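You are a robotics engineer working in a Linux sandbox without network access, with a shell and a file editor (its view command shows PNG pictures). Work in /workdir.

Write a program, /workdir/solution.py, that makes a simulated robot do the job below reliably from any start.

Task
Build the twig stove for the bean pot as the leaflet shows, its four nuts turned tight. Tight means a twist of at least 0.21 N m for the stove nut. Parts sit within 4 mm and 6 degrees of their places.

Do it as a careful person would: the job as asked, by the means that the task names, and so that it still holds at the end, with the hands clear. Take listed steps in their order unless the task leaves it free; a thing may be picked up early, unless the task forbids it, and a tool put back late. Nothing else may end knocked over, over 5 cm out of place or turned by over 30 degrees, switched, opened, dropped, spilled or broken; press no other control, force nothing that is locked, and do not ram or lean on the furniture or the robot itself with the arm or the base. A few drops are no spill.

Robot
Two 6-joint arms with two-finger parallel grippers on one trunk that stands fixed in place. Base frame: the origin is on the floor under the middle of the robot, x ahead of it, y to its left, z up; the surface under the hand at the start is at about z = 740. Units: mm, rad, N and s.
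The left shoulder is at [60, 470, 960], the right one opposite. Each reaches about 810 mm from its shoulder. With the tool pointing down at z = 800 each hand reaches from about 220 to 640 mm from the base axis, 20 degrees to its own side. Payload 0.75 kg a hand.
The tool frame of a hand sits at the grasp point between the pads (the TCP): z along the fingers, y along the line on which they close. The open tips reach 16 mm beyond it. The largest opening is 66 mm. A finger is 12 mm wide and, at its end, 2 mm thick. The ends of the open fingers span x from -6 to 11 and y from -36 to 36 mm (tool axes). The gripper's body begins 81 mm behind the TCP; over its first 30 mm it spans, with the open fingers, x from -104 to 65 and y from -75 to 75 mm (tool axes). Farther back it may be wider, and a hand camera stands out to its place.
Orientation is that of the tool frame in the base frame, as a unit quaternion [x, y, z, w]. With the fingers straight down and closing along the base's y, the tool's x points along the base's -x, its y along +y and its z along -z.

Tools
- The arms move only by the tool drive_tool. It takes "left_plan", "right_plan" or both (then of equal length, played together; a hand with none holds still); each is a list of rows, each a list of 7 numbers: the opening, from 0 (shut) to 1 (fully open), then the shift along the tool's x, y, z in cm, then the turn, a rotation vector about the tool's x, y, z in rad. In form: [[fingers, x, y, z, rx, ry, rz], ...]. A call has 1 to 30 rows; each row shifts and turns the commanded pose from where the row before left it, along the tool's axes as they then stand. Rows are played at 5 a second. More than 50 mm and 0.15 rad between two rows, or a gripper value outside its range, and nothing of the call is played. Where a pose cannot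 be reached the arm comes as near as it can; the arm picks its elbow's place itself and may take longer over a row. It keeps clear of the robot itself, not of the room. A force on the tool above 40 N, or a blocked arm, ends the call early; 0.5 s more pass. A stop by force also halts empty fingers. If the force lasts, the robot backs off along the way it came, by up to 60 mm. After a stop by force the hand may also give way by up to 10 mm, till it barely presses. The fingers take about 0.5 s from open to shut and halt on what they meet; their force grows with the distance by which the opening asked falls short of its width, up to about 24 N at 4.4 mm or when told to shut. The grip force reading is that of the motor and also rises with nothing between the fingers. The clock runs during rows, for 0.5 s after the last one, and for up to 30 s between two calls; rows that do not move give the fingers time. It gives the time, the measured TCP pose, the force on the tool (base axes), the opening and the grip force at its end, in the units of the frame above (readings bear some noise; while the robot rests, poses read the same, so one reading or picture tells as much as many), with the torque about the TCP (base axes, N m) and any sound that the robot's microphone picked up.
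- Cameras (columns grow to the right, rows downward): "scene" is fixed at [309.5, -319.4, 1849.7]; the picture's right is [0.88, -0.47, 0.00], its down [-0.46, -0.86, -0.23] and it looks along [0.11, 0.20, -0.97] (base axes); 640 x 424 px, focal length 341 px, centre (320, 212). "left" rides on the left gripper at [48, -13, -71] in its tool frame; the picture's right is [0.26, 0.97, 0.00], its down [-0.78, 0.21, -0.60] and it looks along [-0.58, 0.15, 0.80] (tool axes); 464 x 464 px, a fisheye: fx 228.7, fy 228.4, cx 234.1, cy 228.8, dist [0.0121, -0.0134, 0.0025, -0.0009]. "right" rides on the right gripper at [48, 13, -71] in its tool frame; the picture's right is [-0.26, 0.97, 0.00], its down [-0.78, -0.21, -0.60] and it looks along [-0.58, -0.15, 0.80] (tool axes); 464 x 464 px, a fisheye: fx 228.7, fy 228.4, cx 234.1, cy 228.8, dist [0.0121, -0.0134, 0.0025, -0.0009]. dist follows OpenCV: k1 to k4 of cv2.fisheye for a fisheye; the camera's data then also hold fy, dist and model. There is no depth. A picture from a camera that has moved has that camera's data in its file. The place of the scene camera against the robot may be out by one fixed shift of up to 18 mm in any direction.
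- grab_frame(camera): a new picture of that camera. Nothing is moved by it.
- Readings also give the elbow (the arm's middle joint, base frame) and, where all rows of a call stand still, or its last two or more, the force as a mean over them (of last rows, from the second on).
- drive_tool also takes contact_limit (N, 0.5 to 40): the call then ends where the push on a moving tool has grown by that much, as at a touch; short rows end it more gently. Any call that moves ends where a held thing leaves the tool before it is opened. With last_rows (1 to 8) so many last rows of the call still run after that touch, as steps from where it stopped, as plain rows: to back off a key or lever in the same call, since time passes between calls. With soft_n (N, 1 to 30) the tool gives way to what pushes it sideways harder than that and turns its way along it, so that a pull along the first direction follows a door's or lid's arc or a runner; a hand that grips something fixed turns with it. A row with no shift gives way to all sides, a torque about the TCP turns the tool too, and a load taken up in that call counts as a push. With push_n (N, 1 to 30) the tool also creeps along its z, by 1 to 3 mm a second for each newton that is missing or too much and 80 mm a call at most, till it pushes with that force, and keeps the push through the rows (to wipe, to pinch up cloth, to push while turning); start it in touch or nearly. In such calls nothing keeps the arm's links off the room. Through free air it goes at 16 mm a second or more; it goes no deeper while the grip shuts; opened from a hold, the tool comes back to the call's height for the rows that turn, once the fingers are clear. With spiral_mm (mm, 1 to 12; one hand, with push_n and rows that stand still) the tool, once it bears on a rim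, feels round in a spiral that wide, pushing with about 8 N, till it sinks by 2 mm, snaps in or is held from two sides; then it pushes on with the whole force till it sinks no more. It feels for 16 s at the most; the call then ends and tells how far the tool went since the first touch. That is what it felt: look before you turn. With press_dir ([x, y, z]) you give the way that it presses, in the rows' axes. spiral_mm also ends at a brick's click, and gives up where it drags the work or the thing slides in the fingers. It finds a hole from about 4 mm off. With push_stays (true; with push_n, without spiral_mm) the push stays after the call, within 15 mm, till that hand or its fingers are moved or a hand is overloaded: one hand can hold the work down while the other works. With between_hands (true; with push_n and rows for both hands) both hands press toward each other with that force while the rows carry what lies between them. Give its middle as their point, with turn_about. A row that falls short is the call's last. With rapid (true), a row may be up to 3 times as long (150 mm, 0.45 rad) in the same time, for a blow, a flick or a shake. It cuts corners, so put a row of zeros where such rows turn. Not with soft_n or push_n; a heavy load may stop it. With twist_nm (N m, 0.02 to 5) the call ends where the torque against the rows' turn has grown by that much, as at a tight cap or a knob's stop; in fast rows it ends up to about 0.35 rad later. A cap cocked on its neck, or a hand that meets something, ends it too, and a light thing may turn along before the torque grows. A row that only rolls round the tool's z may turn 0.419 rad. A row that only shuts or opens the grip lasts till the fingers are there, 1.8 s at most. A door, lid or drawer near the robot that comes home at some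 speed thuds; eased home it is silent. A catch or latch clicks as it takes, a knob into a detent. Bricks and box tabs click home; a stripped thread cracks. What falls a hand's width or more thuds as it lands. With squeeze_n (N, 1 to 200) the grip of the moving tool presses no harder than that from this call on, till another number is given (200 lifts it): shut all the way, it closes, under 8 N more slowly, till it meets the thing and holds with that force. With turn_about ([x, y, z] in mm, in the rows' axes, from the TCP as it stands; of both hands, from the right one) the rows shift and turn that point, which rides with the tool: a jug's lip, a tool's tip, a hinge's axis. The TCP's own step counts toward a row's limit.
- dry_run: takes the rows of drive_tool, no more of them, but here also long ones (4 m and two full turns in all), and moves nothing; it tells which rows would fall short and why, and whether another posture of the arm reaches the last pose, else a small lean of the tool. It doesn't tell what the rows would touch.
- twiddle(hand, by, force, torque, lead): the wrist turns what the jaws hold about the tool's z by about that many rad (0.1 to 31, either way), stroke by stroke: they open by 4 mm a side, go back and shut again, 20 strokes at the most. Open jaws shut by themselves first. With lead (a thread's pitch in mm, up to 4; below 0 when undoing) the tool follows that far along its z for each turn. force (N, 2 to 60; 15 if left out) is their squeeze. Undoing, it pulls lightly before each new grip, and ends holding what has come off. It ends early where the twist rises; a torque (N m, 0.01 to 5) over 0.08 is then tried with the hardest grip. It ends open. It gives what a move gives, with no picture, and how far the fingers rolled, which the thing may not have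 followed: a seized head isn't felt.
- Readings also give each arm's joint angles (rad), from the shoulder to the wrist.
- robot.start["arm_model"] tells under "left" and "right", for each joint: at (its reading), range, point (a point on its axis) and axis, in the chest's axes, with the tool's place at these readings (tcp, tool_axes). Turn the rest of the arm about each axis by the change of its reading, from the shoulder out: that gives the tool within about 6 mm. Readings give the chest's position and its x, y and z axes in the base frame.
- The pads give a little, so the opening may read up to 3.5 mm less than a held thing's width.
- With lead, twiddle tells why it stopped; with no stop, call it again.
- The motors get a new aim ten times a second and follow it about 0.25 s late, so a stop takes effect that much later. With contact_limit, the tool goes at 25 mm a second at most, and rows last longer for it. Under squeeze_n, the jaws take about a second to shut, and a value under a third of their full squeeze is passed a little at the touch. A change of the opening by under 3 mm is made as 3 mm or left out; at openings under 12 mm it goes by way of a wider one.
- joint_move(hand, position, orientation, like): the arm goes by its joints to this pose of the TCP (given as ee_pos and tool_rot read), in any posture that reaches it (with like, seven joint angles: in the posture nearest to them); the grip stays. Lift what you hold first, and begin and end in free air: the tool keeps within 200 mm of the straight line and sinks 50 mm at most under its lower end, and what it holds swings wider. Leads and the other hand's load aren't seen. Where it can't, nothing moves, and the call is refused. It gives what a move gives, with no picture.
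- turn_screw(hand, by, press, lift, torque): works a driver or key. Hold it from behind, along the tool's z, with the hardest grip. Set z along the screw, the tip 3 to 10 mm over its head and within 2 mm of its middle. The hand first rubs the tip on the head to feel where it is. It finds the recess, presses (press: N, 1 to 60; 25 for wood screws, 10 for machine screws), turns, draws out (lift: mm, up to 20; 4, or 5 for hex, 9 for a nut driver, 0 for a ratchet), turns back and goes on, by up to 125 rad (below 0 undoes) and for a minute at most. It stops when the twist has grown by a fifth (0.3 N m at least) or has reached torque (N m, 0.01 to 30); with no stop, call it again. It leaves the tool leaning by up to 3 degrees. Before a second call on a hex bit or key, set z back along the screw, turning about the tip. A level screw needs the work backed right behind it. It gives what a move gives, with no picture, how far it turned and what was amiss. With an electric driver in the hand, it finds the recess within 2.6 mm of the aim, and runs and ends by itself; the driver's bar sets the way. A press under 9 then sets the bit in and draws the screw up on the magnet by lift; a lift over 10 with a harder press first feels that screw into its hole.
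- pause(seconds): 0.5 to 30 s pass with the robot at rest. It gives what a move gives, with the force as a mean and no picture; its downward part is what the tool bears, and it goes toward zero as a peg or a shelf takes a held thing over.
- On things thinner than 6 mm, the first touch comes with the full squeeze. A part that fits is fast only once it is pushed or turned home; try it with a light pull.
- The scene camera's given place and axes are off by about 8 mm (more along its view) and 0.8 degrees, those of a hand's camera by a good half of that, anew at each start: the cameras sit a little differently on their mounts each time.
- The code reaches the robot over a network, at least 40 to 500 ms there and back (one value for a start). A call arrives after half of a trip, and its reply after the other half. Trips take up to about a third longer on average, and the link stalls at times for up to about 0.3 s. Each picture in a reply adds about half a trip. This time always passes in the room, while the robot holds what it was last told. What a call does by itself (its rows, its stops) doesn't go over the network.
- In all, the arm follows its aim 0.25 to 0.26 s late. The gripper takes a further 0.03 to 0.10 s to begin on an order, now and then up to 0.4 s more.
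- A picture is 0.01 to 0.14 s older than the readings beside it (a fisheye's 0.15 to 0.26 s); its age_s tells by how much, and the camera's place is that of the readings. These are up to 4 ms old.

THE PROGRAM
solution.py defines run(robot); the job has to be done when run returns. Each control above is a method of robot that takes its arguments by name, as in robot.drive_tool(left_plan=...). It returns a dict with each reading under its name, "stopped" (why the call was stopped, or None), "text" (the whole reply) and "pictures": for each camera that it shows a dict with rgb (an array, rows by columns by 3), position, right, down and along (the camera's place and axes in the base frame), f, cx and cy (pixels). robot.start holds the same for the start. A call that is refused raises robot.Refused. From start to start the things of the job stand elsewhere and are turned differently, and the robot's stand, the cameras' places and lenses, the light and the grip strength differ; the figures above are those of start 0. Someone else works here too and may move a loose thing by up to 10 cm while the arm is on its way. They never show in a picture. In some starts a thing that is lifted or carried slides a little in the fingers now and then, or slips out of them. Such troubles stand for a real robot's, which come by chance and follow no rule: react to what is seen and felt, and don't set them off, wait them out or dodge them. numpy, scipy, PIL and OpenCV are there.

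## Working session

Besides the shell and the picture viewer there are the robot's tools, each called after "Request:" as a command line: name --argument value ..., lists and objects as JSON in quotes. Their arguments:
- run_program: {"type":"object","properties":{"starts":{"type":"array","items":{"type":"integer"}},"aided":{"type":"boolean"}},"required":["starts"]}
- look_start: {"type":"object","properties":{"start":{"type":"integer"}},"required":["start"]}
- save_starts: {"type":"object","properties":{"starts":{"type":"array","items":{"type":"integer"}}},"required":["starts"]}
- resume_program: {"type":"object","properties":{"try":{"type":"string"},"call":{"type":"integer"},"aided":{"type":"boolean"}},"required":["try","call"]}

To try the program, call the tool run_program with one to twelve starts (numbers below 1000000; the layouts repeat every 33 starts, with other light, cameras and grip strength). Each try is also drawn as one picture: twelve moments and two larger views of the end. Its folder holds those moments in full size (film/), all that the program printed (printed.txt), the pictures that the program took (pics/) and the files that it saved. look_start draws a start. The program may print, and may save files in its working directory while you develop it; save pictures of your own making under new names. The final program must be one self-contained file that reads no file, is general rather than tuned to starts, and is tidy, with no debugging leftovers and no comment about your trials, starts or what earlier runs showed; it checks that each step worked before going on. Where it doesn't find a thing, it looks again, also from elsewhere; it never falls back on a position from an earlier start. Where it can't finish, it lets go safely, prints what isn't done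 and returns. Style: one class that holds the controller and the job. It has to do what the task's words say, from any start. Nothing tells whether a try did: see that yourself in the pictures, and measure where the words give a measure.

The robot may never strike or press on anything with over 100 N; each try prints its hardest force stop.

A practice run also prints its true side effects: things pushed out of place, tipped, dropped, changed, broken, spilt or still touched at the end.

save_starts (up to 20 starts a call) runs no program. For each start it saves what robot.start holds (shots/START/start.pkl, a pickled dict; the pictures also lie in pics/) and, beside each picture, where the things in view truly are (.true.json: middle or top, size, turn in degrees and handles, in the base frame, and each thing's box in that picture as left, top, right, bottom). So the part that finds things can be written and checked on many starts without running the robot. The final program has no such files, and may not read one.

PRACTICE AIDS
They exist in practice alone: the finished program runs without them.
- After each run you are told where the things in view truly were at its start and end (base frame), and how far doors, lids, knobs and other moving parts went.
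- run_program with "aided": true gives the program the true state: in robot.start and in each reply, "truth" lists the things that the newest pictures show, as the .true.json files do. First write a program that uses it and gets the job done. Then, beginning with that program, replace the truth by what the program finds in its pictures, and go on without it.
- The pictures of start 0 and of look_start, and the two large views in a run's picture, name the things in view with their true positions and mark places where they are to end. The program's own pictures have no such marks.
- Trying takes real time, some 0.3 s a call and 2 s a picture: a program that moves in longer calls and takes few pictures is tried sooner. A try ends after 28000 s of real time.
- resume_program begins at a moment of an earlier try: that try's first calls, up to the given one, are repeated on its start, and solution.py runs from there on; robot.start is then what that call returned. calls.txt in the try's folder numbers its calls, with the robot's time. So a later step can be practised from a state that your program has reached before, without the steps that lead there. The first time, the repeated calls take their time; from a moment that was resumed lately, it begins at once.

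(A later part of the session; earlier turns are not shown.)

```bash
cd /workdir/dev; wc -l src/*.py dv.py; cat src/a_head.py src/b_shape.py src/c_parts.py
```

```text
  115 src/a_head.py
  183 src/b_shape.py
  137 src/c_parts.py
  278 src/d_vision.py
  115 src/d_wsearch.py
  207 src/e_arm.py
   59 src/f_calib.py
  240 src/g_robot.py
   24 src/h_find.py
  106 src/h_plan.py
  119 src/i_handle.py
   44 dv.py
 1627 total
"""Builds the twig stove with two arms, guided by the hand cameras.

Lengths are in mm and angles in rad. A pose is a 4 x 4 matrix that takes points of a frame into
its parent's; a small change of pose is six numbers, a shift and a rotation vector.
"""
import itertools
from functools import cached_property

import cv2
import numpy as np
from scipy.linalg import block_diag
from scipy.optimize import linear_sum_assignment
from scipy.spatial.transform import Rotation

cv2.setNumThreads(1)

DEG = np.pi / 180
X, Y, Z = np.eye(3)
DOWN = np.diag([-1.0, 1, -1])


# ------------------------------------------------------------------------------------- poses

def pose(place=(0, 0, 0), turn=None):
    result = np.eye(4)
    result[:3, 3] = place
    if turn is not None:
        result[:3, :3] = turn
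    return result


def poses(places, turns):
    result = np.tile(np.eye(4), (len(places), 1, 1))
    result[:, :3, 3], result[:, :3, :3] = places, turns
    return result


def rotation(vector):
    return cv2.Rodrigues(np.asarray(vector, float))[0]


def rotation_vector(matrix):
    return Rotation.from_matrix(matrix[:3, :3]).as_rotvec()


def turned(vector):
    return pose(turn=rotation(vector))


def inverse(frame):
    return pose(-frame[:3, :3].T @ frame[:3, 3], frame[:3, :3].T)


def carry(frame, points):
    return np.asarray(points) @ frame[:3, :3].T + frame[:3, 3]


def carry_all(frames, points):
    return points @ frames[:, :3, :3].transpose(0, 2, 1) + frames[:, None, :3, 3]


def from_change(change):
    return pose(change[:3], rotation(change[3:]))


def to_change(frame):
    return np.r_[frame[:3, 3], rotation_vector(frame)]


def raised(frame, height, up=Z):
    return pose(height * up) @ frame


def upright(frame, height):
    """The frame set level at this height."""
    return pose((*frame[:2, 3], height), rotation(Z * np.arctan2(frame[1, 0], frame[0, 0])))


def spins(count):
    """So many evenly spread turns about the z axis."""
    return np.array([turned(Z * 2 * np.pi * index / count) for index in range(count)])


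def grid(x0, x1, y0, y1, step):
    return np.array([(x, y, 0) for x in np.arange(x0, x1 + 1, step) for y in np.arange(y0, y1 + 1, step)], float)


def between(start, end, shares):
    """Poses on the straight way from one pose to another."""
    twist = rotation_vector(end @ inverse(start))
    return np.array([pose(start[:3, 3] + share * (end - start)[:3, 3], rotation(share * twist) @ start[:3, :3])
                     for share in shares])


def norm(vectors):
    return np.linalg.norm(vectors, axis=-1)


def unit(vectors):
    return vectors / (norm(vectors)[..., None] + 1e-12)


def adjoint(frame):
    """Takes a small change of pose from a frame into its parent."""
    result = np.kron(np.eye(2), frame[:3, :3])
    result[:3, 3:] = np.cross(frame[:3, 3], frame[:3, :3].T).T
    return result


def doubt(shift, turn, about=None):
    """Covariance of a pose; shift (mm) and turn (degrees) are deviations in the frame `about`."""
    spread = np.diag(np.r_[np.ones(3) * shift, np.ones(3) * turn * DEG] ** 2)
    return spread if about is None else adjoint(about) @ spread @ adjoint(about).T
def show(frame): return (to_change(frame) / [1, 1, 1, DEG, DEG, DEG]).round(1) #DEV

# ------------------------------------------------------------------------------------ shapes

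class Shape:
    """A solid of boxes (x0, x1, y0, y1, z0, z1) and rods (x, y, radius, z0, z1), less bores.

    Bores are given like rods. Rings (centre, axis, radius) are further outlines on its faces.
    Between the two heights `rounded` it shows no edges.
    """

    def __init__(self, boxes=(), rods=(), bores=(), rings=(), rounded=(0, 0), step=2.5):
        boxes = np.sort(np.array(boxes, float).reshape(-1, 3, 2))
        self.low, self.high = boxes[..., 0], boxes[..., 1]
        self.rods = np.array(rods, float).reshape(-1, 5)
        self.bores = np.array(bores, float).reshape(-1, 5)
        self.rings, self.rounded, self.step = rings, rounded, step
        corners = [self.low, self.high]
        for x, y, radius, z0, z1 in self.rods:
            corners.append([[x - radius, y - radius, z0], [x + radius, y + radius, z1]])
        corners = np.vstack(corners)
        self.bounds = np.array([corners.min(0), corners.max(0)])
        self.middle = self.bounds.mean(0)
        self.radius = norm(self.bounds[1] - self.middle)

    @staticmethod
    def _rod_distance(points, rods):
        across = np.hypot(points[:, None, 0] - rods[:, 0], points[:, None, 1] - rods[:, 1]) - rods[:, 2]
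        along = np.maximum(rods[:, 3] - points[:, None, 2], points[:, None, 2] - rods[:, 4])
        outside = np.hypot(np.maximum(across, 0), np.maximum(along, 0))
        return (outside + np.minimum(np.maximum(across, along), 0)).min(1, initial=1e6)

    def distance(self, points):
        """Distance of each point from the surface, below zero inside."""
        beyond = np.maximum(self.low - points[:, None], points[:, None] - self.high)
        boxes = norm(np.maximum(beyond, 0)) + np.minimum(beyond.max(2), 0)
        solid = np.minimum(boxes.min(1, initial=1e6), self._rod_distance(points, self.rods))
        return np.maximum(solid, -self._rod_distance(points, self.bores))

    def _line(self, start, end):
        count = max(1, round(norm(end - start) / self.step))
        share = (np.arange(count)[:, None] + 0.5) / count
        return start + share * (end - start), np.tile((end - start) / count, (count, 1))

    def _circle(self, centre, axis, radius):
        count = max(12, round(2 * np.pi * radius / self.step))
        angle = np.arange(count)[:, None] * 2 * np.pi / count
        first = np.roll(axis, 1)
        outward = np.cos(angle) * first + np.sin(angle) * np.cross(axis, first)
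        return centre + radius * outward, np.cross(axis, outward) * 2 * np.pi * radius / count, outward

    @cached_property
    def creases(self):
        """Points on the solid's edges, each with the short piece of edge that it stands for."""
        pieces = []
        for low, high in zip(self.low, self.high):
            for axis, first, second in itertools.product(range(3), (0, 1), (0, 1)):
                start = np.where(np.roll([0, first, second], axis), high, low)
                end = np.where(np.roll([1, first, second], axis), high, low)
                points, runs = self._line(start, end)
                pieces.append((points, runs, np.tile(np.roll(Y, axis), (len(points), 1))))
        for x, y, radius, *heights in np.vstack([self.rods, self.bores]):
            pieces += [self._circle(np.array([x, y, z]), Z, radius) for z in heights]
        points, runs, first = (np.vstack(column) for column in zip(*pieces))
        second = np.cross(unit(runs), first)
        filled = sum(self.distance(points + a * first + b * second) < 0
                     for a, b in itertools.product((-0.2, 0.2), repeat=2))
        rings = [self._circle(np.array(centre, float), axis, radius) for centre, axis, radius in self.rings]
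        return (np.vstack([points[filled % 2 == 1]] + [ring[0] for ring in rings]),
                np.vstack([runs[filled % 2 == 1]] + [ring[1] for ring in rings]))

    def outline(self, eye):
        """The edges, and the flanks of the rods as seen from this point."""
        pieces = [self.creases]
        for x, y, radius, z0, z1 in self.rods:
            away = np.hypot(eye[0] - x, eye[1] - y)
            if away > 1.2 * radius:
                for side in (-1, 1):
                    angle = np.arctan2(eye[1] - y, eye[0] - x) + side * np.arccos(radius / away)
                    foot = np.array([x + radius * np.cos(angle), y + radius * np.sin(angle), 0])
                    pieces.append(self._line(foot + z0 * Z, foot + z1 * Z))
        points, runs = (np.vstack(column) for column in zip(*pieces))
        sharp = (points[:, 2] <= self.rounded[0]) | (points[:, 2] >= self.rounded[1])
        return points[sharp], runs[sharp]

    @cached_property
    def balls(self):
        """Balls (x, y, z, radius) of no size along the edges, which stand for the solid on a move."""
        points = self.creases[0]
        points = points[np.unique(np.round(points / 7), axis=0, return_index=True)[1]]
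        return np.c_[points, np.zeros(len(points))]

    @staticmethod
    def _through_circles(points, ways, rods):
        dx, dy = points[:, :1] - rods[:, 0], points[:, 1:2] - rods[:, 1]
        square = ways[:, :1] ** 2 + ways[:, 1:2] ** 2
        nearest = -(dx * ways[:, :1] + dy * ways[:, 1:2]) / square
        half = np.sqrt(np.maximum(nearest ** 2 - (dx * dx + dy * dy - rods[:, 2] ** 2) / square, 0))
        return nearest - half, nearest + half

    @staticmethod
    def _through_slabs(points, ways, low, high):
        enter, leave = 0.0, np.inf
        for axis in range(points.shape[1]):
            first = (low[:, axis] - points[:, axis, None]) / ways[:, axis, None]
            second = (high[:, axis] - points[:, axis, None]) / ways[:, axis, None]
            enter = np.maximum(enter, np.minimum(first, second))
            leave = np.minimum(leave, np.maximum(first, second))
        return enter, leave

    def hides(self, points, eye, margin=-0.05):
        """Which points the solid, grown by the margin, hides from the eye."""
        ways = unit(eye - points) + 1e-9
        enter, leave = self._through_slabs(points, ways, self.bounds[:1] - margin, self.bounds[1:] + margin)
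        hidden = (enter < leave)[:, 0]
        if not hidden.any():
            return hidden
        points, ways = points[hidden], ways[hidden]
        rods = self.rods + margin * np.array([0, 0, 1, -1, 1])
        box_in, box_out = self._through_slabs(points, ways, self.low - margin, self.high + margin)
        end_in, end_out = self._through_slabs(points[:, 2:], ways[:, 2:], rods[:, 3:4], rods[:, 4:])
        rod_in, rod_out = self._through_circles(points, ways, rods)
        enter = np.hstack([box_in, np.maximum(end_in, rod_in)])
        leave = np.hstack([box_out, np.minimum(end_out, rod_out)])
        struck = (enter < leave) & (enter < norm(eye - points)[:, None])
        for bore in self.bores - margin * np.array([0, 0, 1, 0, 0]):
            bore_in, bore_out = self._through_circles(points, ways, bore[None])
            struck &= (enter < bore_in) | (leave > bore_out)
        hidden[hidden] = struck.any(1)
        return hidden


class Thing:
    """A shape at a pose. A part of the stove also has a kind and, once it is fitted, a seat."""

    def __init__(self, shape, frame, kind=None):
        self.shape, self.pose, self.kind, self.seat = shape, frame, kind, None

    @property
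    def middle(self):
        return carry(self.pose, self.shape.middle)


class Place:
    """Where a part can be put: a pose on the base, the top or the board.

    entry: the height over it at which the part begins to be guided
    fall: the height over it at which the part is let go
    onward: the effort of getting the part from here to its seat
    """

    def __init__(self, host, frame, entry=0.0, fall=0.0, onward=np.inf):
        self.host, self.frame, self.entry, self.fall, self.onward = host, frame, entry, fall, onward

    @property
    def pose(self):
        return self.host.pose @ self.frame


def screened(points, eye, things):
    """Which of the points the things hide from the eye."""
    hidden = np.zeros(len(points), bool)
    for thing in things:
        back = inverse(thing.pose)
        hidden |= thing.shape.hides(carry(back, points), carry(back, eye), 0.7)
    return hidden


def clearance(frames, balls, things, most=30.0):
    """For each frame, the least gap between the things and the balls that ride in that frame."""
    centres = carry_all(frames, balls[:, :3])
    radii = np.broadcast_to(balls[:, 3], centres.shape[:2])
    gaps = np.full(radii.shape, most)
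    for thing in things:
        near = norm(centres - thing.middle) < thing.shape.radius + radii + gaps
        local = carry(inverse(thing.pose), centres[near])
        close = norm(local - np.clip(local, *thing.shape.bounds)) <= np.maximum(radii[near] + gaps[near], 0)
        near[near] = close
        gaps[near] = np.minimum(gaps[near], thing.shape.distance(local[close]) - radii[near])
    return gaps.min(1)


def gap_at(point, things):
    return min(thing.shape.distance(carry(inverse(thing.pose), [point]))[0] for thing in things)

# ------------------------------------------------------------------------------------- parts

def mirrored(boxes):
    """The boxes and their mirror images to the left and right."""
    return [(x0, x1, side * y0, side * y1, z0, z1) for x0, x1, y0, y1, z0, z1 in boxes for side in SIDES]


def all_round(boxes):
    """The boxes and their copies on the other three sides of a square."""
    result = list(boxes)
    for _ in range(3):
        boxes = [(-y0, -y1, x0, x1, z0, z1) for x0, x1, y0, y1, z0, z1 in boxes]
        result += boxes
    return result


SIDES = (-1, 1)
TABLE, BOARD_TOP = 740.0, 752.0
STUDS = [(75 * x, 75 * y) for x in SIDES for y in SIDES]
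REST_HOLES = [(61, 0), (0, 61), (-61, 0), (0, -61)]
VENTS = [((14.5 * index, 1.5 * side, 89), Y, 2.7) for index in range(-3, 4) for side in SIDES]

BRICK_RACKS, WALL_RACKS = (-130, -178, -226), (-273, -313, -353, -393)
STRIP_HOLES = (-135, -185, -235, -285, -339, -381)

SLAB_AND_STRIP = [(-160, 160, -425, 425, -12, 0), (-100, -70, -401, -115, 0, 16)]
BOARD = Shape(
    SLAB_AND_STRIP
    + [(30, 120, y + 2 * side, y + 6.5 * side, 0, 20) for y in WALL_RACKS for side in SIDES]
    + [(50, 110, y + 11 * side, y + 16 * side, 0, 18) for y in BRICK_RACKS for side in SIDES],
    bores=[(-85, y, 4.5, 0.3, 16) for y in STRIP_HOLES])
BASE = Shape(
    [(-134.3, 87, -87.2, 87.2, 10.5, 20.1), (69.5, 72, -47, 47, 20, 30.2)]
    + mirrored([(-47, 47, 69.5, 72, 20, 30.2), (46, 72, 44.4, 47, 20, 30.2),
                (44.4, 47, 46, 72, 20, 30.2), (-47, -44.4, 46, 72, 20, 30.2)])
    + all_round([(46, 48.5, -48.5, 48.5, 20, 30.2), (68.2, 82, 68.2, 82, 20, 120)]
                + mirrored([(60.5, 75, 69.5, 72.6, 20, 119), (60.5, 75, 77.5, 80.5, 20, 119)])),
    [(x, y, 3, 120, 139) for x, y in STUDS] + [(-113.2, 21 * side, 9, 20, 33.8) for side in SIDES],
    [(-113.2, 21 * side, 4.5, 20.1, 33.8) for side in SIDES])
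PAN = Shape([(-44, 44, -44, 44, 0, 2)] + all_round([(42, 44, -44, 44, 0, 22)]))
GRATE = Shape([(-44, 44, 13.33 * index - 4, 13.33 * index + 4, 8, 13.2) for index in range(-3, 4)]
              + [(33 * side, 44 * side, -44, 44, 8, 13.2) for side in SIDES] + [(-17.7, 17.7, -3.6, 3.6, 13, 29)]
              + all_round([(33, 40, 33, 40, 0, 8)]))
BRICK = Shape([(-43, 43, -9, 9, 0, 86)])
WALL = Shape([(-67, 67, -1.5, 1.5, 0, 99)], rings=VENTS)
FRONT = Shape([(-67, 67, -1.5, 1.5, 0, 31), (-67, 67, -1.5, 1.5, 79.3, 99)]
              + [(34 * side, 67 * side, -1.5, 1.5, 0, 99) for side in SIDES], rings=VENTS)
TOP = Shape([(-87, 87, -87, 87, 0, 3)], [(0, 0, 42.1, 3, 19)],
            [(0, 0, 39, 0, 19)] + [(x, y, 4.5, 0, 3) for x, y in STUDS] + [(x, y, 4.8, 0, 3) for x, y in REST_HOLES])
NUT = Shape(rods=[(0, 0, 8, 0, 3.8), (0, 0, 13.8, 3.8, 15)], bores=[(0, 0, 3.7, 0, 15)], step=0.8)
REST = Shape(rods=[(0, 0, 3.6, 0, 13), (0, 0, 9.5, 13, 41), (0, 0, 7.2, 41, 45)], rounded=(40.9, 44.9), step=0.8)
BAR = Shape([(-28.7, 28.7, -5.9, 5.9, 23.8, 36)], [(21 * side, 0, 3.5, 0, 23.8) for side in SIDES], step=1)
RACKED_BOXES = ([(37, 123, y - 9, y + 9, 0, 86) for y in BRICK_RACKS]
                + [(8, 142, y - 1.5, y + 1.5, 0, 99) for y in WALL_RACKS])
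RACKED = Shape(RACKED_BOXES)
LAID_BOARD = Shape(SLAB_AND_STRIP + RACKED_BOXES + [(-27, 147, 241, 415, 10, 13)])
LEAFLET = Shape([(185, 450, -20, 540, -12, 320)])
WALL_AND_SILL = Shape([(-300, 1000, -700, -615, 0, 1800), (-300, 1000, -700, -545, 1140, 1240)])
TABLE_TOP = Shape([(180, 1000, -900, 900, TABLE - 40, TABLE)])
STAND = Shape([(-200, 183, -650, 650, 700, 836)], [(60, 470 * side, 70, 836, 1000) for side in SIDES])
GRIPPER = Shape([(-25, 25, -78, 78, -100, -72), (25, 68, -30, 30, -95, -64), (-112, 0, -27, 27, -135, -94),
                 (-30, 30, -30, 30, -235, -100)])
PINCH = np.array([4.0, 0, 11])


def at(x, y, z, heading=0):
    return pose((x, y, z), rotation(Z * heading * DEG))


class Kind:
    """What all parts of one sort have in common.

    folds: in how many turns about its z axis the part is the same; None if it is round
    seats: its places on the base
    racks: the places on the board that are made for it
    leans: the turns (degrees) by which it may be tipped when it lies about
    poises: the leans (degrees) in which it may be laid down on the way
    pinches: where to take it, the best first: frames along whose y axis the fingers close, each with the width there
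    tilts: by how many degrees the hand may lean, about the line on which the fingers close
    gape: the room to leave at each finger
    entry, fall: those of its seats
    """

    def __init__(self, name, shape, folds, seats, racks, leans, poises, pinches, tilts, gape, entry, fall=0):
        self.name, self.shape, self.seats, self.racks = name, shape, seats, racks
        self.gape, self.entry, self.fall = gape, entry, fall
        self.round, self.small = folds is None, shape.radius < 50
        self.folds = spins(folds or 20)
        self.stances = [stance for lean in [0 * X, *leans] for stance in self._stances(lean, 24 if self.small else 48)]
        self.poises = [stance for lean in poises for stance in self._stances(lean * X, 8 if self.small else 12)]
        self.grips, self.widths, self.strains = map(np.array, zip(*[
            (pinch @ pose(turn=rotation(Y * tilt * DEG) @ DOWN) @ pose(-PINCH), width, 0.2 * rank)
            for rank, group in enumerate(pinches) for pinch, width in group
            for tilt in sorted({side * tilt for tilt in tilts for side in SIDES})]))

    def squared(self, frame):
        """The same pose; a round part's is turned about its axis so that its y axis is level."""
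        return frame @ turned(Z * np.arctan2(frame[2, 1], frame[2, 0])) if self.round else frame

    def _stances(self, lean, headings):
        """The part, tipped like this, with its middle over the origin and its foot on the ground, in all headings."""
        frame = turned(lean * DEG) @ pose(-self.shape.middle)
        frames = spins(headings) @ raised(frame, -carry(frame, self.shape.creases[0])[:, 2].min())
        return frames if norm(lean) % 180 else frames[:len(frames) // len(self.folds)]


ALL_TILTS = range(0, 151, 10)
PANS = Kind("ash pan", PAN, 4, [at(0, 0, 20)], [at(95, 165, 0)], [], [0],
            [[(at(x, 43, 17, heading), 2) for x in {off, -off} for heading in (0, 180)] for off in (0, 12, 24)],
            range(0, 49, 6), gape=10, entry=10.2, fall=1)
GRATES = Kind("fire grate", GRATE, 2, [at(0, 0, 34)], [at(-30, 165, 0)], [12 * X, 12 * Y], [0],
              [[(at(0, 0, 22.5), 7.2)], [(at(9 * side, 0, 22.5), 7.2) for side in SIDES], [(at(0, 0, 22.5, 90), 35.4)]],
              range(0, 49, 4), gape=11, entry=8)
BRICKS = Kind("fire brick", BRICK, 2, [at(59, 0, 20, 90), at(0, 59, 20), at(0, -59, 20)],
              [at(80, y, 0) for y in BRICK_RACKS], [90 * X], [0],
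              [[(at(0, 0, 74), 18)], [(at(14 * side, 0, 74), 18) for side in SIDES]], range(0, 55, 6),
              gape=7, entry=10.2)
EDGE_PINCHES = [[(at(x, 0, 89), 3) for x in {off, -off}] for off in (0, 15, 30)]
WALLS = Kind("stove wall", WALL, 2, [at(75, 0, 20, 90), at(0, 75, 20), at(0, -75, 20)],
             [at(75, y, 0) for y in WALL_RACKS[1:]], [90 * X], [], EDGE_PINCHES, range(0, 55, 6),
             gape=8, entry=99, fall=3)
FRONTS = Kind("stove front", FRONT, 2, [at(-75, 0, 20, 90)], [at(75, WALL_RACKS[0], 0)], [90 * X], [],
              EDGE_PINCHES, range(0, 55, 6), gape=8, entry=99, fall=3)
TOPS = Kind("stove top", TOP, 4, [at(0, 0, 120)], [at(60, 328, 10)], [], [0],
            [[(at(0, 0, 0, around) @ at(0, 40.5, 11.5, heading), 3.3)
              for around in (0, 30, 60) for heading in (0, 180)]], range(0, 41, 8), gape=9, entry=19)
NUTS = Kind("stove nut", NUT, None, [at(x, y, 123) for x, y in STUDS], [], [22 * X, 45 * X, 68 * X, 90 * X, 180 * X],
            [0, 90], [[(at(0, 0, 11), 27)]], ALL_TILTS, gape=9, entry=16, fall=8)
RESTS = Kind("pot rest", REST, None, [at(x, y, 110) for x, y in REST_HOLES],
             [at(-85, y, 3) for y in STRIP_HOLES[:4]], [70 * X, 90 * X, 180 * X], [90],
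             [[(at(0, 0, 33), 19)]], ALL_TILTS, gape=10, entry=13, fall=1)
BARS = Kind("twig bar", BAR, 2, [at(-113.2, 0, 20, 90)], [at(-85, np.mean(STRIP_HOLES[4:]), 0, 90)],
            [17 * Y, 65 * X, 90 * X, 115 * X, 180 * X], [90],
            [[(at(0, 0, 31), 11.8), (at(0, 0, 30) @ turned(90 * DEG * X), 12.2)], [(at(0, 0, 31, 90), 57.4)]],
            ALL_TILTS, gape=10, entry=13.8, fall=1)
STEPS = [PANS, GRATES, BRICKS, WALLS, FRONTS, TOPS, NUTS, RESTS, BARS]
```

```bash
cd /workdir/dev; cat src/d_vision.py src/d_wsearch.py
```

```text
# ---------------------------------------------------------------------------------- pictures

class Picture:
    """A camera's picture and its edges; `frame` is the pose of the camera."""

    DIRECTIONS = 8
    CONTRAST = 0.025
    PINHOLE = (1 / 3, 2 / 15, 17 / 315, 62 / 2835)

    def __init__(self, data):
        rgb = np.asarray(data["rgb"], np.float32)
        self.rgb = np.asarray(data["rgb"], np.uint8) #DEV
        axes = np.array([data["right"], data["down"], data["along"]]).T
        self.frame = pose(data["position"], Rotation.from_matrix(axes).as_matrix())
        self.focal = np.array([data["f"], data.get("fy", data["f"])], np.float32)
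        self.centre = np.array([data["cx"], data["cy"]], np.float32)
        self.bend = np.float32([*data.get("dist", self.PINHOLE)[::-1], 1])
        rows, columns = np.indices(rgb.shape[:2])
        self.clear = np.hypot(columns - self.centre[0], rows - self.centre[1]) < 1.065 * self.focal[0]
        self.clear[[0, 1, -2, -1]] = self.clear[:, [0, 1, -2, -1]] = False
        self.shade = cv2.GaussianBlur(np.log(rgb + 60), (0, 0), 0.6)
        self.arm = self.joints = None

    @property
    def eye(self):
        return self.frame[:3, 3]

    def cover(self, corners):
        """Masks what a convex piece with these corners hides."""
        depth = unit(corners.mean(0))
        flat = corners / (corners @ depth)[:, None]
        rim = flat[cv2.convexHull(np.float32(np.cross(flat, depth)[:, :2]), returnPoints=False)[:, 0]]
        rim = np.linspace(rim, np.roll(rim, -1, 0), 6, endpoint=False, axis=1).reshape(-1, 3)
        border = [np.round(self.pixels(rim)).astype(np.int32)]
        hidden = cv2.fillPoly(np.zeros(self.clear.shape, np.uint8), border, 1)
        self.clear &= cv2.polylines(hidden, border, True, 1, 5) == 0

    def pixels(self, points):
        """Where points of the camera's frame show."""
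        aside = np.sqrt(points[..., 0] ** 2 + points[..., 1] ** 2 + 1e-12)
        angle = np.arctan2(aside, points[..., 2])
        scale = angle * np.polyval(self.bend, np.minimum(angle, 1.4) ** 2) / aside
        return points[..., :2] * scale[..., None] * self.focal + self.centre

    def cells(self, pixels):
        rows, columns = self.clear.shape
        return (np.clip(pixels[..., 1] + 0.5, 0, rows - 1).astype(int),
                np.clip(pixels[..., 0] + 0.5, 0, columns - 1).astype(int))

    def shows(self, points, things=()):
        """Which points of the base frame are in view."""
        shown = self.clear[self.cells(self.pixels(carry(inverse(self.frame), points)))]
        shown[shown] = ~screened(points[shown], self.eye, things)
        return shown

    def _worth(self, strength):
        return strength ** 2 / (strength ** 2 + self.CONTRAST ** 2)

    @cached_property
    def edge_nearness(self):
        """For each direction, a map that is high on edges that face that way and fades off them."""
        across = cv2.Sobel(self.shade, -1, 1, 0, scale=1 / 8)
        down = cv2.Sobel(self.shade, -1, 0, 1, scale=1 / 8)
        mean = np.full((1, 3), 1 / 3)
        xx, yy, xy = (cv2.transform(a * b, mean) for a, b in ((across, across), (down, down), (across, down)))
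        strength, facing = np.sqrt(xx + yy), np.arctan2(2 * xy, xx - yy) / 2
        rows, columns = np.indices(strength.shape, np.float32)
        dx, dy = np.cos(facing), np.sin(facing)
        beside = np.maximum(cv2.remap(strength, columns + dx, rows + dy, cv2.INTER_LINEAR),
                            cv2.remap(strength, columns - dx, rows - dy, cv2.INTER_LINEAR))
        crest = (strength >= beside) & self.clear
        worth, facing = self._worth(strength[crest]), facing[crest]
        kernels = [cv2.getStructuringElement(kind, (3, 3)) for kind in (cv2.MORPH_CROSS, cv2.MORPH_RECT)]
        maps = np.zeros((self.DIRECTIONS, *strength.shape), np.float32)
        for index, layer in enumerate(maps):
            layer[crest] = worth * np.cos(facing - index * np.pi / self.DIRECTIONS) ** 8
            for kernel in kernels * 3:
                np.maximum(layer, 0.72 * cv2.dilate(layer, kernel), out=layer)
        maps[:, ~self.clear] = 0.2
        return maps

    def enclosure(self, known):
        """A map that is high inside small closed outlines, other than those of the known things."""
        explained = np.zeros(self.edge_nearness.shape, np.uint8)
        for thing in known:
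            trace = Trace(self, thing.shape, thing.pose, [other for other in known if other is not thing], 3000)
            explained[(trace.facing, *self.cells(self.pixels(carry(trace.back @ thing.pose, trace.points))))] = 1
        explained |= np.roll(explained, 1, 0) | np.roll(explained, -1, 0)
        narrow, long = [], []
        for index, layer in enumerate(self.edge_nearness):
            layer = np.maximum(layer - 0.3, 0) / 0.7 * (cv2.dilate(explained[index], np.ones((7, 7))) == 0)
            way, sides = rotation(Z * index * np.pi / self.DIRECTIONS)[:2, 0], []
            for reach in (15, -15, 26, -26):
                ends = np.round(26 + np.outer([2 * np.sign(reach), reach], way)).astype(int).tolist()
                sides.append(cv2.dilate(layer, cv2.line(np.zeros((53, 53), np.uint8), *ends, 1)).clip(0))
            narrow.append(np.sqrt(sides[0] * sides[1]))
            long.append((sides[2] + sides[3]) / 2)
        return np.sqrt(cv2.GaussianBlur(np.max(narrow * np.roll(long, self.DIRECTIONS // 2, 0), 0), (0, 0), 1.5))

    def edges_across(self, pixels, normals, reach):
        """Offsets and worth of the edges that cross each normal within so many pixels."""
        offsets = np.arange(-reach - 1, reach + 1.1, 0.5)
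        line = pixels[:, None] + offsets[:, None] * normals[:, None]
        aside = (normals[:, ::-1] * [1.2, -1.2])[:, None]
        left, middle, right = (cv2.remap(self.shade, (line + side * aside).astype(np.float32), None, cv2.INTER_CUBIC)
                               for side in (-1, 0, 1))
        profile = (left + middle + right) / 3
        strength = norm(profile[:, 2:] - profile[:, :-2]) / 3 ** 0.5
        skew = norm(right - left)[:, 2:-2] / 3 ** 0.5 / 2.4
        before, peak, after = strength[:, :-2], strength[:, 1:-1], strength[:, 2:]
        crest = (peak > before) & (peak >= after) & (skew < 0.7 * peak) & self.clear[self.cells(line[:, 2:-2])]
        worth = self._worth(peak) * crest * (peak / (strength.max(1, keepdims=True) + 1e-9)) ** 0.3
        places = offsets[2:-2] + crest * 0.25 * (after - before) / np.maximum(2 * peak - before - after, 1e-9)
        best = np.argsort(-worth, axis=1)[:, :3]
        return np.take_along_axis(places, best, 1), np.take_along_axis(worth, best, 1)


class Trace:
    """Evenly spread points of as much of a shape's outline as a picture can show."""

    def __init__(self, picture, shape, frame, others, most):
        self.picture, self.back = picture, inverse(picture.frame)
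        eye, seen = carry(inverse(frame), picture.eye), self.back @ frame
        points, runs = shape.outline(eye)
        pixels = picture.pixels(carry(seen, points))
        strokes = picture.pixels(carry(seen, points + runs)) - pixels
        lengths = norm(strokes) * picture.clear[picture.cells(pixels)]
        spacing = max(2.0, lengths.sum() / most)
        chosen = np.diff(np.floor(np.cumsum(np.minimum(lengths, spacing)) / spacing), prepend=0) > 0
        chosen[chosen] = ~shape.hides(points[chosen], eye)
        chosen[chosen] = ~screened(carry(frame, points[chosen]), picture.eye, others)
        self.points, self.runs = points[chosen], runs[chosen]
        self.length = np.maximum(lengths[chosen], spacing).sum()
        facing = np.arctan2(-strokes[chosen, 0], strokes[chosen, 1]) / np.pi
        self.facing = np.round(facing * picture.DIRECTIONS).astype(int) % picture.DIRECTIONS

    def __len__(self):
        return len(self.points)

    def nearness(self, frames):
        """For each of some poses near the trace's own, how near its points lie to edges, summed up."""
        pixels = self.picture.pixels(carry_all(np.float32(self.back @ frames), np.float32(self.points)))
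        return self.picture.edge_nearness[(self.facing, *self.picture.cells(pixels))].sum(1)

    def project(self, frame):
        """Pixels and normals of the points, and how the pixels move with the pose."""
        frame = self.back @ frame
        seen = carry(frame, self.points)
        pixels = self.picture.pixels(seen)
        slope = np.stack([self.picture.pixels(seen + 0.01 * axis) - pixels for axis in frame[:3, :3].T], -1) * 100
        along = unit(np.einsum("nij,nj->ni", slope, self.runs))
        return pixels, along[:, ::-1] * [1, -1], np.concatenate([slope, np.cross(self.points[:, None], slope)], 2)

    def edges(self, frame, reach):
        """How the points move across the outline with the pose, and the edges that lie that way.

        At a short reach, an edge counts only for the line of the outline that it is nearest to.
        """
        pixels, normals, motion = self.project(frame)
        motion = np.einsum("ni,nij->nj", normals, motion)
        places, worth = self.picture.edges_across(pixels, normals, reach)
        if reach <= 3:
            pixels, normals = np.float32(pixels), np.float32(normals)
            tangents = normals[:, ::-1] * np.float32([1, -1])
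            across, along = (ways @ pixels.T - (ways * pixels).sum(1, keepdims=True) for ways in (normals, tangents))
            across *= (np.abs(along) < 0.6 * self.length / len(self)) & (np.abs(normals @ normals.T) > 0.9)
            worth *= places < 0.6 * np.where(across > 0.8, across, np.inf).min(1, keepdims=True)
            worth *= places > 0.6 * np.where(across < -0.8, across, -np.inf).max(1, keepdims=True)
        return motion, places, worth


class Match:
    """A shape's pose as fitted to pictures.

    `share` is how much of its visible outline lies on their edges, `length` that outline's length
    in pixels, `information` what the pictures alone tell of the pose, and `surprise` how far the
    pose is from the one expected, in squared deviations.
    """

    def __init__(self, frame, share=0.0, length=0.0, information=np.zeros((6, 6)), surprise=0.0):
        self.pose, self.share, self.length = frame, share, length
        self.information, self.surprise = information, surprise

    @property
    def merit(self):
        return self.share - 0.002 * self.surprise


class Fit:
    """Fits a shape to the edges of some pictures, near a guess of its pose with a given covariance."""

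    def __init__(self, pictures, shape, guess, spread, others=()):
        self.pictures, self.shape, self.others = pictures, shape, others
        self.guess, self.spread, self.firmness = guess, spread, np.linalg.inv(spread)

    def _traces(self, frame, most):
        most = max(100, most / max(1, len(self.pictures)))
        traces = (Trace(picture, self.shape, frame, self.others, most) for picture in self.pictures)
        return [trace for trace in traces if len(trace) >= 10]

    def _search(self, traces, count):
        """Promising poses, by annealed random search."""
        random, total = np.random.default_rng(0), sum(map(len, traces))
        root = np.linalg.cholesky(self.spread)
        scaled = np.vstack([trace.project(self.guess)[2] for trace in traces]).reshape(-1, 6) @ root
        sizes, ways = np.linalg.eigh(scaled.T @ scaled / total)
        sizes, root = np.sqrt(np.maximum(sizes, 1e-9)), root @ ways

        def frames(draws):
            changes = draws @ root.T
            return self.guess @ poses(changes[:, :3], Rotation.from_rotvec(changes[:, 3:]).as_matrix())

        def scores(draws):
            tried = frames(draws)
            return sum(trace.nearness(tried) for trace in traces) / total - 0.002 * (draws ** 2).sum(1)

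        draws = random.normal(size=(int(np.clip(12 * np.prod(1 + sizes / 2), 200, 2500)), 6))
        draws[0] = 0
        values = scores(draws)
        for keep, tries, stride in ((24, 16, 3.0), (14, 20, 2.0), (8, 24, 1.2), (count, 30, 0.7)):
            leaders = []
            for index in np.argsort(-values)[:200]:
                if len(leaders) < keep and (norm((draws[leaders] - draws[index]) * sizes) > 2.5).all():
                    leaders.append(index)
            steps = random.normal(size=(len(leaders), tries, 6)) * np.minimum(0.6 * stride / sizes, 0.6)
            steps[:, 0] = 0
            trials = draws[leaders, None] + steps
            values = scores(trials.reshape(-1, 6)).reshape(-1, tries)
            draws, values = trials[np.arange(len(leaders)), values.argmax(1)], values.max(1)
        return list(frames(draws[values > 0.8 * values.max() - 0.01]))

    def _settle(self, traces, frame, widths):
        """Draws the outline onto the nearest edges, heeding ever nearer ones."""
        edges = [trace.edges(frame, round(2 * widths[0] + 1)) for trace in traces]
        motion, places, worth = (np.vstack(column) for column in zip(*edges))
        before, change = to_change(inverse(self.guess) @ frame), np.zeros(6)
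        trust = min(1.0, 150 / len(places)) / 0.6 ** 2
        for width in widths:
            misses = places - (motion @ change)[:, None]
            likely = worth * np.exp(-0.5 * (misses / width) ** 2)
            weights = likely / (likely.sum(1, keepdims=True) + 0.15) * trust
            information = motion.T @ (weights.sum(1)[:, None] * motion)
            pull = motion.T @ (weights * misses).sum(1) - self.firmness @ (before + change)
            change = change + np.linalg.solve(information + self.firmness, pull)
        share = (worth * np.exp(-0.5 * ((places - (motion @ change)[:, None]) / 0.9) ** 2)).max(1).mean()
        length, total = sum(trace.length for trace in traces), before + change
        return Match(frame @ from_change(change), share, length, information, total @ self.firmness @ total)

    def best(self, rivals=4):
        """The best match, after so many rival poses have been followed up."""
        few, traces = self._traces(self.guess, 220), self._traces(self.guess, 450)
        if not few or not traces:
            return Match(self.guess)
        starts = self._search(few, rivals) + [self.guess]
        best = max((self._settle(traces, start, (2, 2, 1.5, 1.5, 1, 1, 1)) for start in starts), key=merit)
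        traces = self._traces(best.pose, 900)
        if not traces:
            return Match(self.guess)
        for widths in ((1.5, 1.5, 1.2, 1, 1), (1, 0.8, 0.7, 0.7), (0.7, 0.7, 0.7)):
            best = self._settle(traces, best.pose, widths)
        return best


def merit(match):
    return match.merit


def scan(pictures, shape, stances, places, others=(), most=60):
    """Tries each stance of the shape at all of some neighbouring places; gives scores and poses, best first."""
    found = []
    for stance in stances:
        frames = poses(places + stance[:3, 3], stance[:3, :3])
        traces = [Trace(picture, shape, pose(places.mean(0)) @ stance, others, most) for picture in pictures]
        scores = sum(trace.nearness(frames) for trace in traces) / (sum(map(len, traces)) + 10)
        found.append((scores.max(), frames[scores.argmax()]))
    return sorted(found, key=lambda pair: -pair[0])


def nearest_views(pictures, point, things, count=4):
    showing = [picture for picture in pictures if picture.shows(point[None], things)[0]]
    return sorted(showing, key=lambda picture: norm(picture.eye - point))[:count]


class Search:
    """Looks for loose parts on and around the board, in pictures from several sides."""

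    AREA, STEP = (-260, 260, -540, 540), 4
    DECKS = {BOARD: 0, BASE: 20, TOP: 3}

    def __init__(self, pictures, board, known):
        self.pictures, self.board, self.known = pictures, board, list(known)
        self.spots = carry(board.pose, grid(*self.AREA, self.STEP))
        self.layout = (self.AREA[1] - self.AREA[0]) // self.STEP + 1, -1
        self.views = np.zeros(len(self.spots))
        self.wanted, self.leads = [], []

    def ground(self, points):
        """The height of what a thing would lie on at each of these points."""
        heights = np.full(len(points), TABLE)
        for thing in self.known:
            if thing.shape in self.DECKS:
                local, (low, high) = carry(inverse(thing.pose), points)[:, :2], thing.shape.bounds[:, :2]
                over = ((local > low) & (local < high)).all(1)
                heights = np.maximum(heights, over * (thing.pose[2, 3] + self.DECKS[thing.shape]))
        return heights

    def peaks(self, values, places, size, count, least):
        values = cv2.GaussianBlur(values.reshape(self.layout), (0, 0), size / self.STEP).ravel()
        found = []
        while len(found) < count and values.max() > least:
            found.append(places[values.argmax()])
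            values[norm(places - found[-1]) < 18 + 2 * size] = 0
        return found

    def hints(self, size, count):
        """The likeliest places of unknown things of this size."""
        outlined = [thing for thing in self.known if thing.kind or thing.shape in self.DECKS]
        self.spots[:, 2] = self.ground(self.spots)
        points = np.vstack([self.spots + height * Z for height in (10, 20, 30)])
        votes, views = np.zeros(len(points)), np.zeros(len(points))
        for picture in self.pictures:
            weights = np.clip((450 - norm(points - picture.eye)) / 130, 0, 1)
            shown = (weights > 0) & (points[:, 0] > 195)
            shown[shown] = picture.shows(points[shown], self.known)
            cells = picture.cells(picture.pixels(carry(inverse(picture.frame), points[shown])))
            votes[shown] += weights[shown] * picture.enclosure(outlined)[cells]
            views[shown] += weights[shown]
        self.views = views.reshape(3, -1).mean(0)
        votes = (votes / (views + 0.4)).reshape(3, -1) ** 2
        return self.peaks(votes.max(0), self.spots + np.outer(10 + 10 * votes.argmax(0), Z), size, count, 0.02)

    def blind_spots(self, margin, count):
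        """The places that the pictures show least, of those within the margin around the board."""
        around = BOARD.distance(carry(inverse(self.board.pose), self.spots)) < margin
        unseen = np.clip(2 - self.views, 0, 2) ** 2 * around * (self.spots[:, 0] > 195)
        return self.peaks(unseen, self.spots + 15 * Z, 35, count, 0.1)

    def identify(self, kind, place):
        """The best match of such a part about this place, in any of its stances."""
        pictures = nearest_views(self.pictures, place, self.known)
        if not pictures:
            return Match(pose(place))
        reach = 0.55 * kind.shape.radius
        offsets = grid(-reach, reach, -reach, reach, 3 if kind.small else 4)
        heights = self.ground(place + 1.5 * offsets)
        places = np.vstack([offsets + (*place[:2], height)
                            for height in np.linspace(heights.min(), heights.max(), 3 if np.ptp(heights) else 1)])
        guesses = scan(pictures[:3], kind.shape, kind.stances, places, self.near(place), 50 if kind.small else 150)
        spread = doubt(2, 7, pose(kind.shape.middle))
        return max((Fit(pictures, kind.shape, guess, spread, self.near(place)).best(2)
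                    for score, guess in guesses[:3] if score >= 0.85 * guesses[0][0]), key=merit)

    def near(self, place):
        return [thing for thing in self.known if gap_at(place, [thing]) < 90]

    def accept(self, kind, match, least):
        """Takes a match for a wanted part if its share is good enough and it lies where nothing else does."""
        part = Thing(kind.shape, match.pose, kind)
        fits = (kind in self.wanted and match.share > least and match.length > 100
                and not any(other.kind and norm(other.middle - part.middle) < 20 for other in self.known)
                and part.middle[2] > TABLE and gap_at(part.middle, self.known) > 2
                and clearance(part.pose[None], kind.shape.balls, self.known)[0] > -7)
        self.log.append((kind.name, match.share, match.length, part.middle, fits)) #DEV
        if fits:
            self.known.append(part)
            self.wanted.remove(kind)
        return fits

    def find(self, kinds):
        """As many parts of this list of kinds as the pictures show."""
        self.wanted, before = list(kinds), len(self.known)
        self.log = [] #DEV
        large = [kind for kind in STEPS[::-1] if kind in kinds and not kind.small]
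        racked, weak = [Thing(kind.shape, self.board.pose @ rack, kind) for kind in large for rack in kind.racks], []
        for guess in racked:
            others = [thing for thing in self.known[:before] + racked if norm(thing.middle - guess.middle) > 15]
            pictures = nearest_views(self.pictures, carry(guess.pose, (guess.shape.bounds[1] + 2) * Z), others)
            weak.append((guess.kind, Fit(pictures, guess.shape, guess.pose, doubt((3, 3, 1), 2), others).best()))
            self.accept(*weak[-1], 0.55 if guess.kind in (PANS, GRATES) else 0.42)
        for group in [[kind] for kind in large] + [[kind for kind in STEPS if kind.small]]:
            if set(group) & set(self.wanted):
                for place in self.hints(*((4, 10 + len(self.wanted)) if group[0].small else (22, 7))):
                    matches = [(kind, self.identify(kind, place)) for kind in group if kind in self.wanted]
                    if matches:
                        weak.append(max(matches, key=lambda pair: pair[1].merit))
                        self.accept(*weak[-1], 0.56)
                for kind, match in sorted(weak, key=lambda pair: -pair[1].merit):
                    if kind in group and not self.accept(kind, match, 0.48) and kind in self.wanted:
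                        self.leads.append(carry(match.pose, kind.shape.middle))
        self.leads = [lead for lead in self.leads if gap_at(lead, self.known) > 3]
        return self.known[before:]
```

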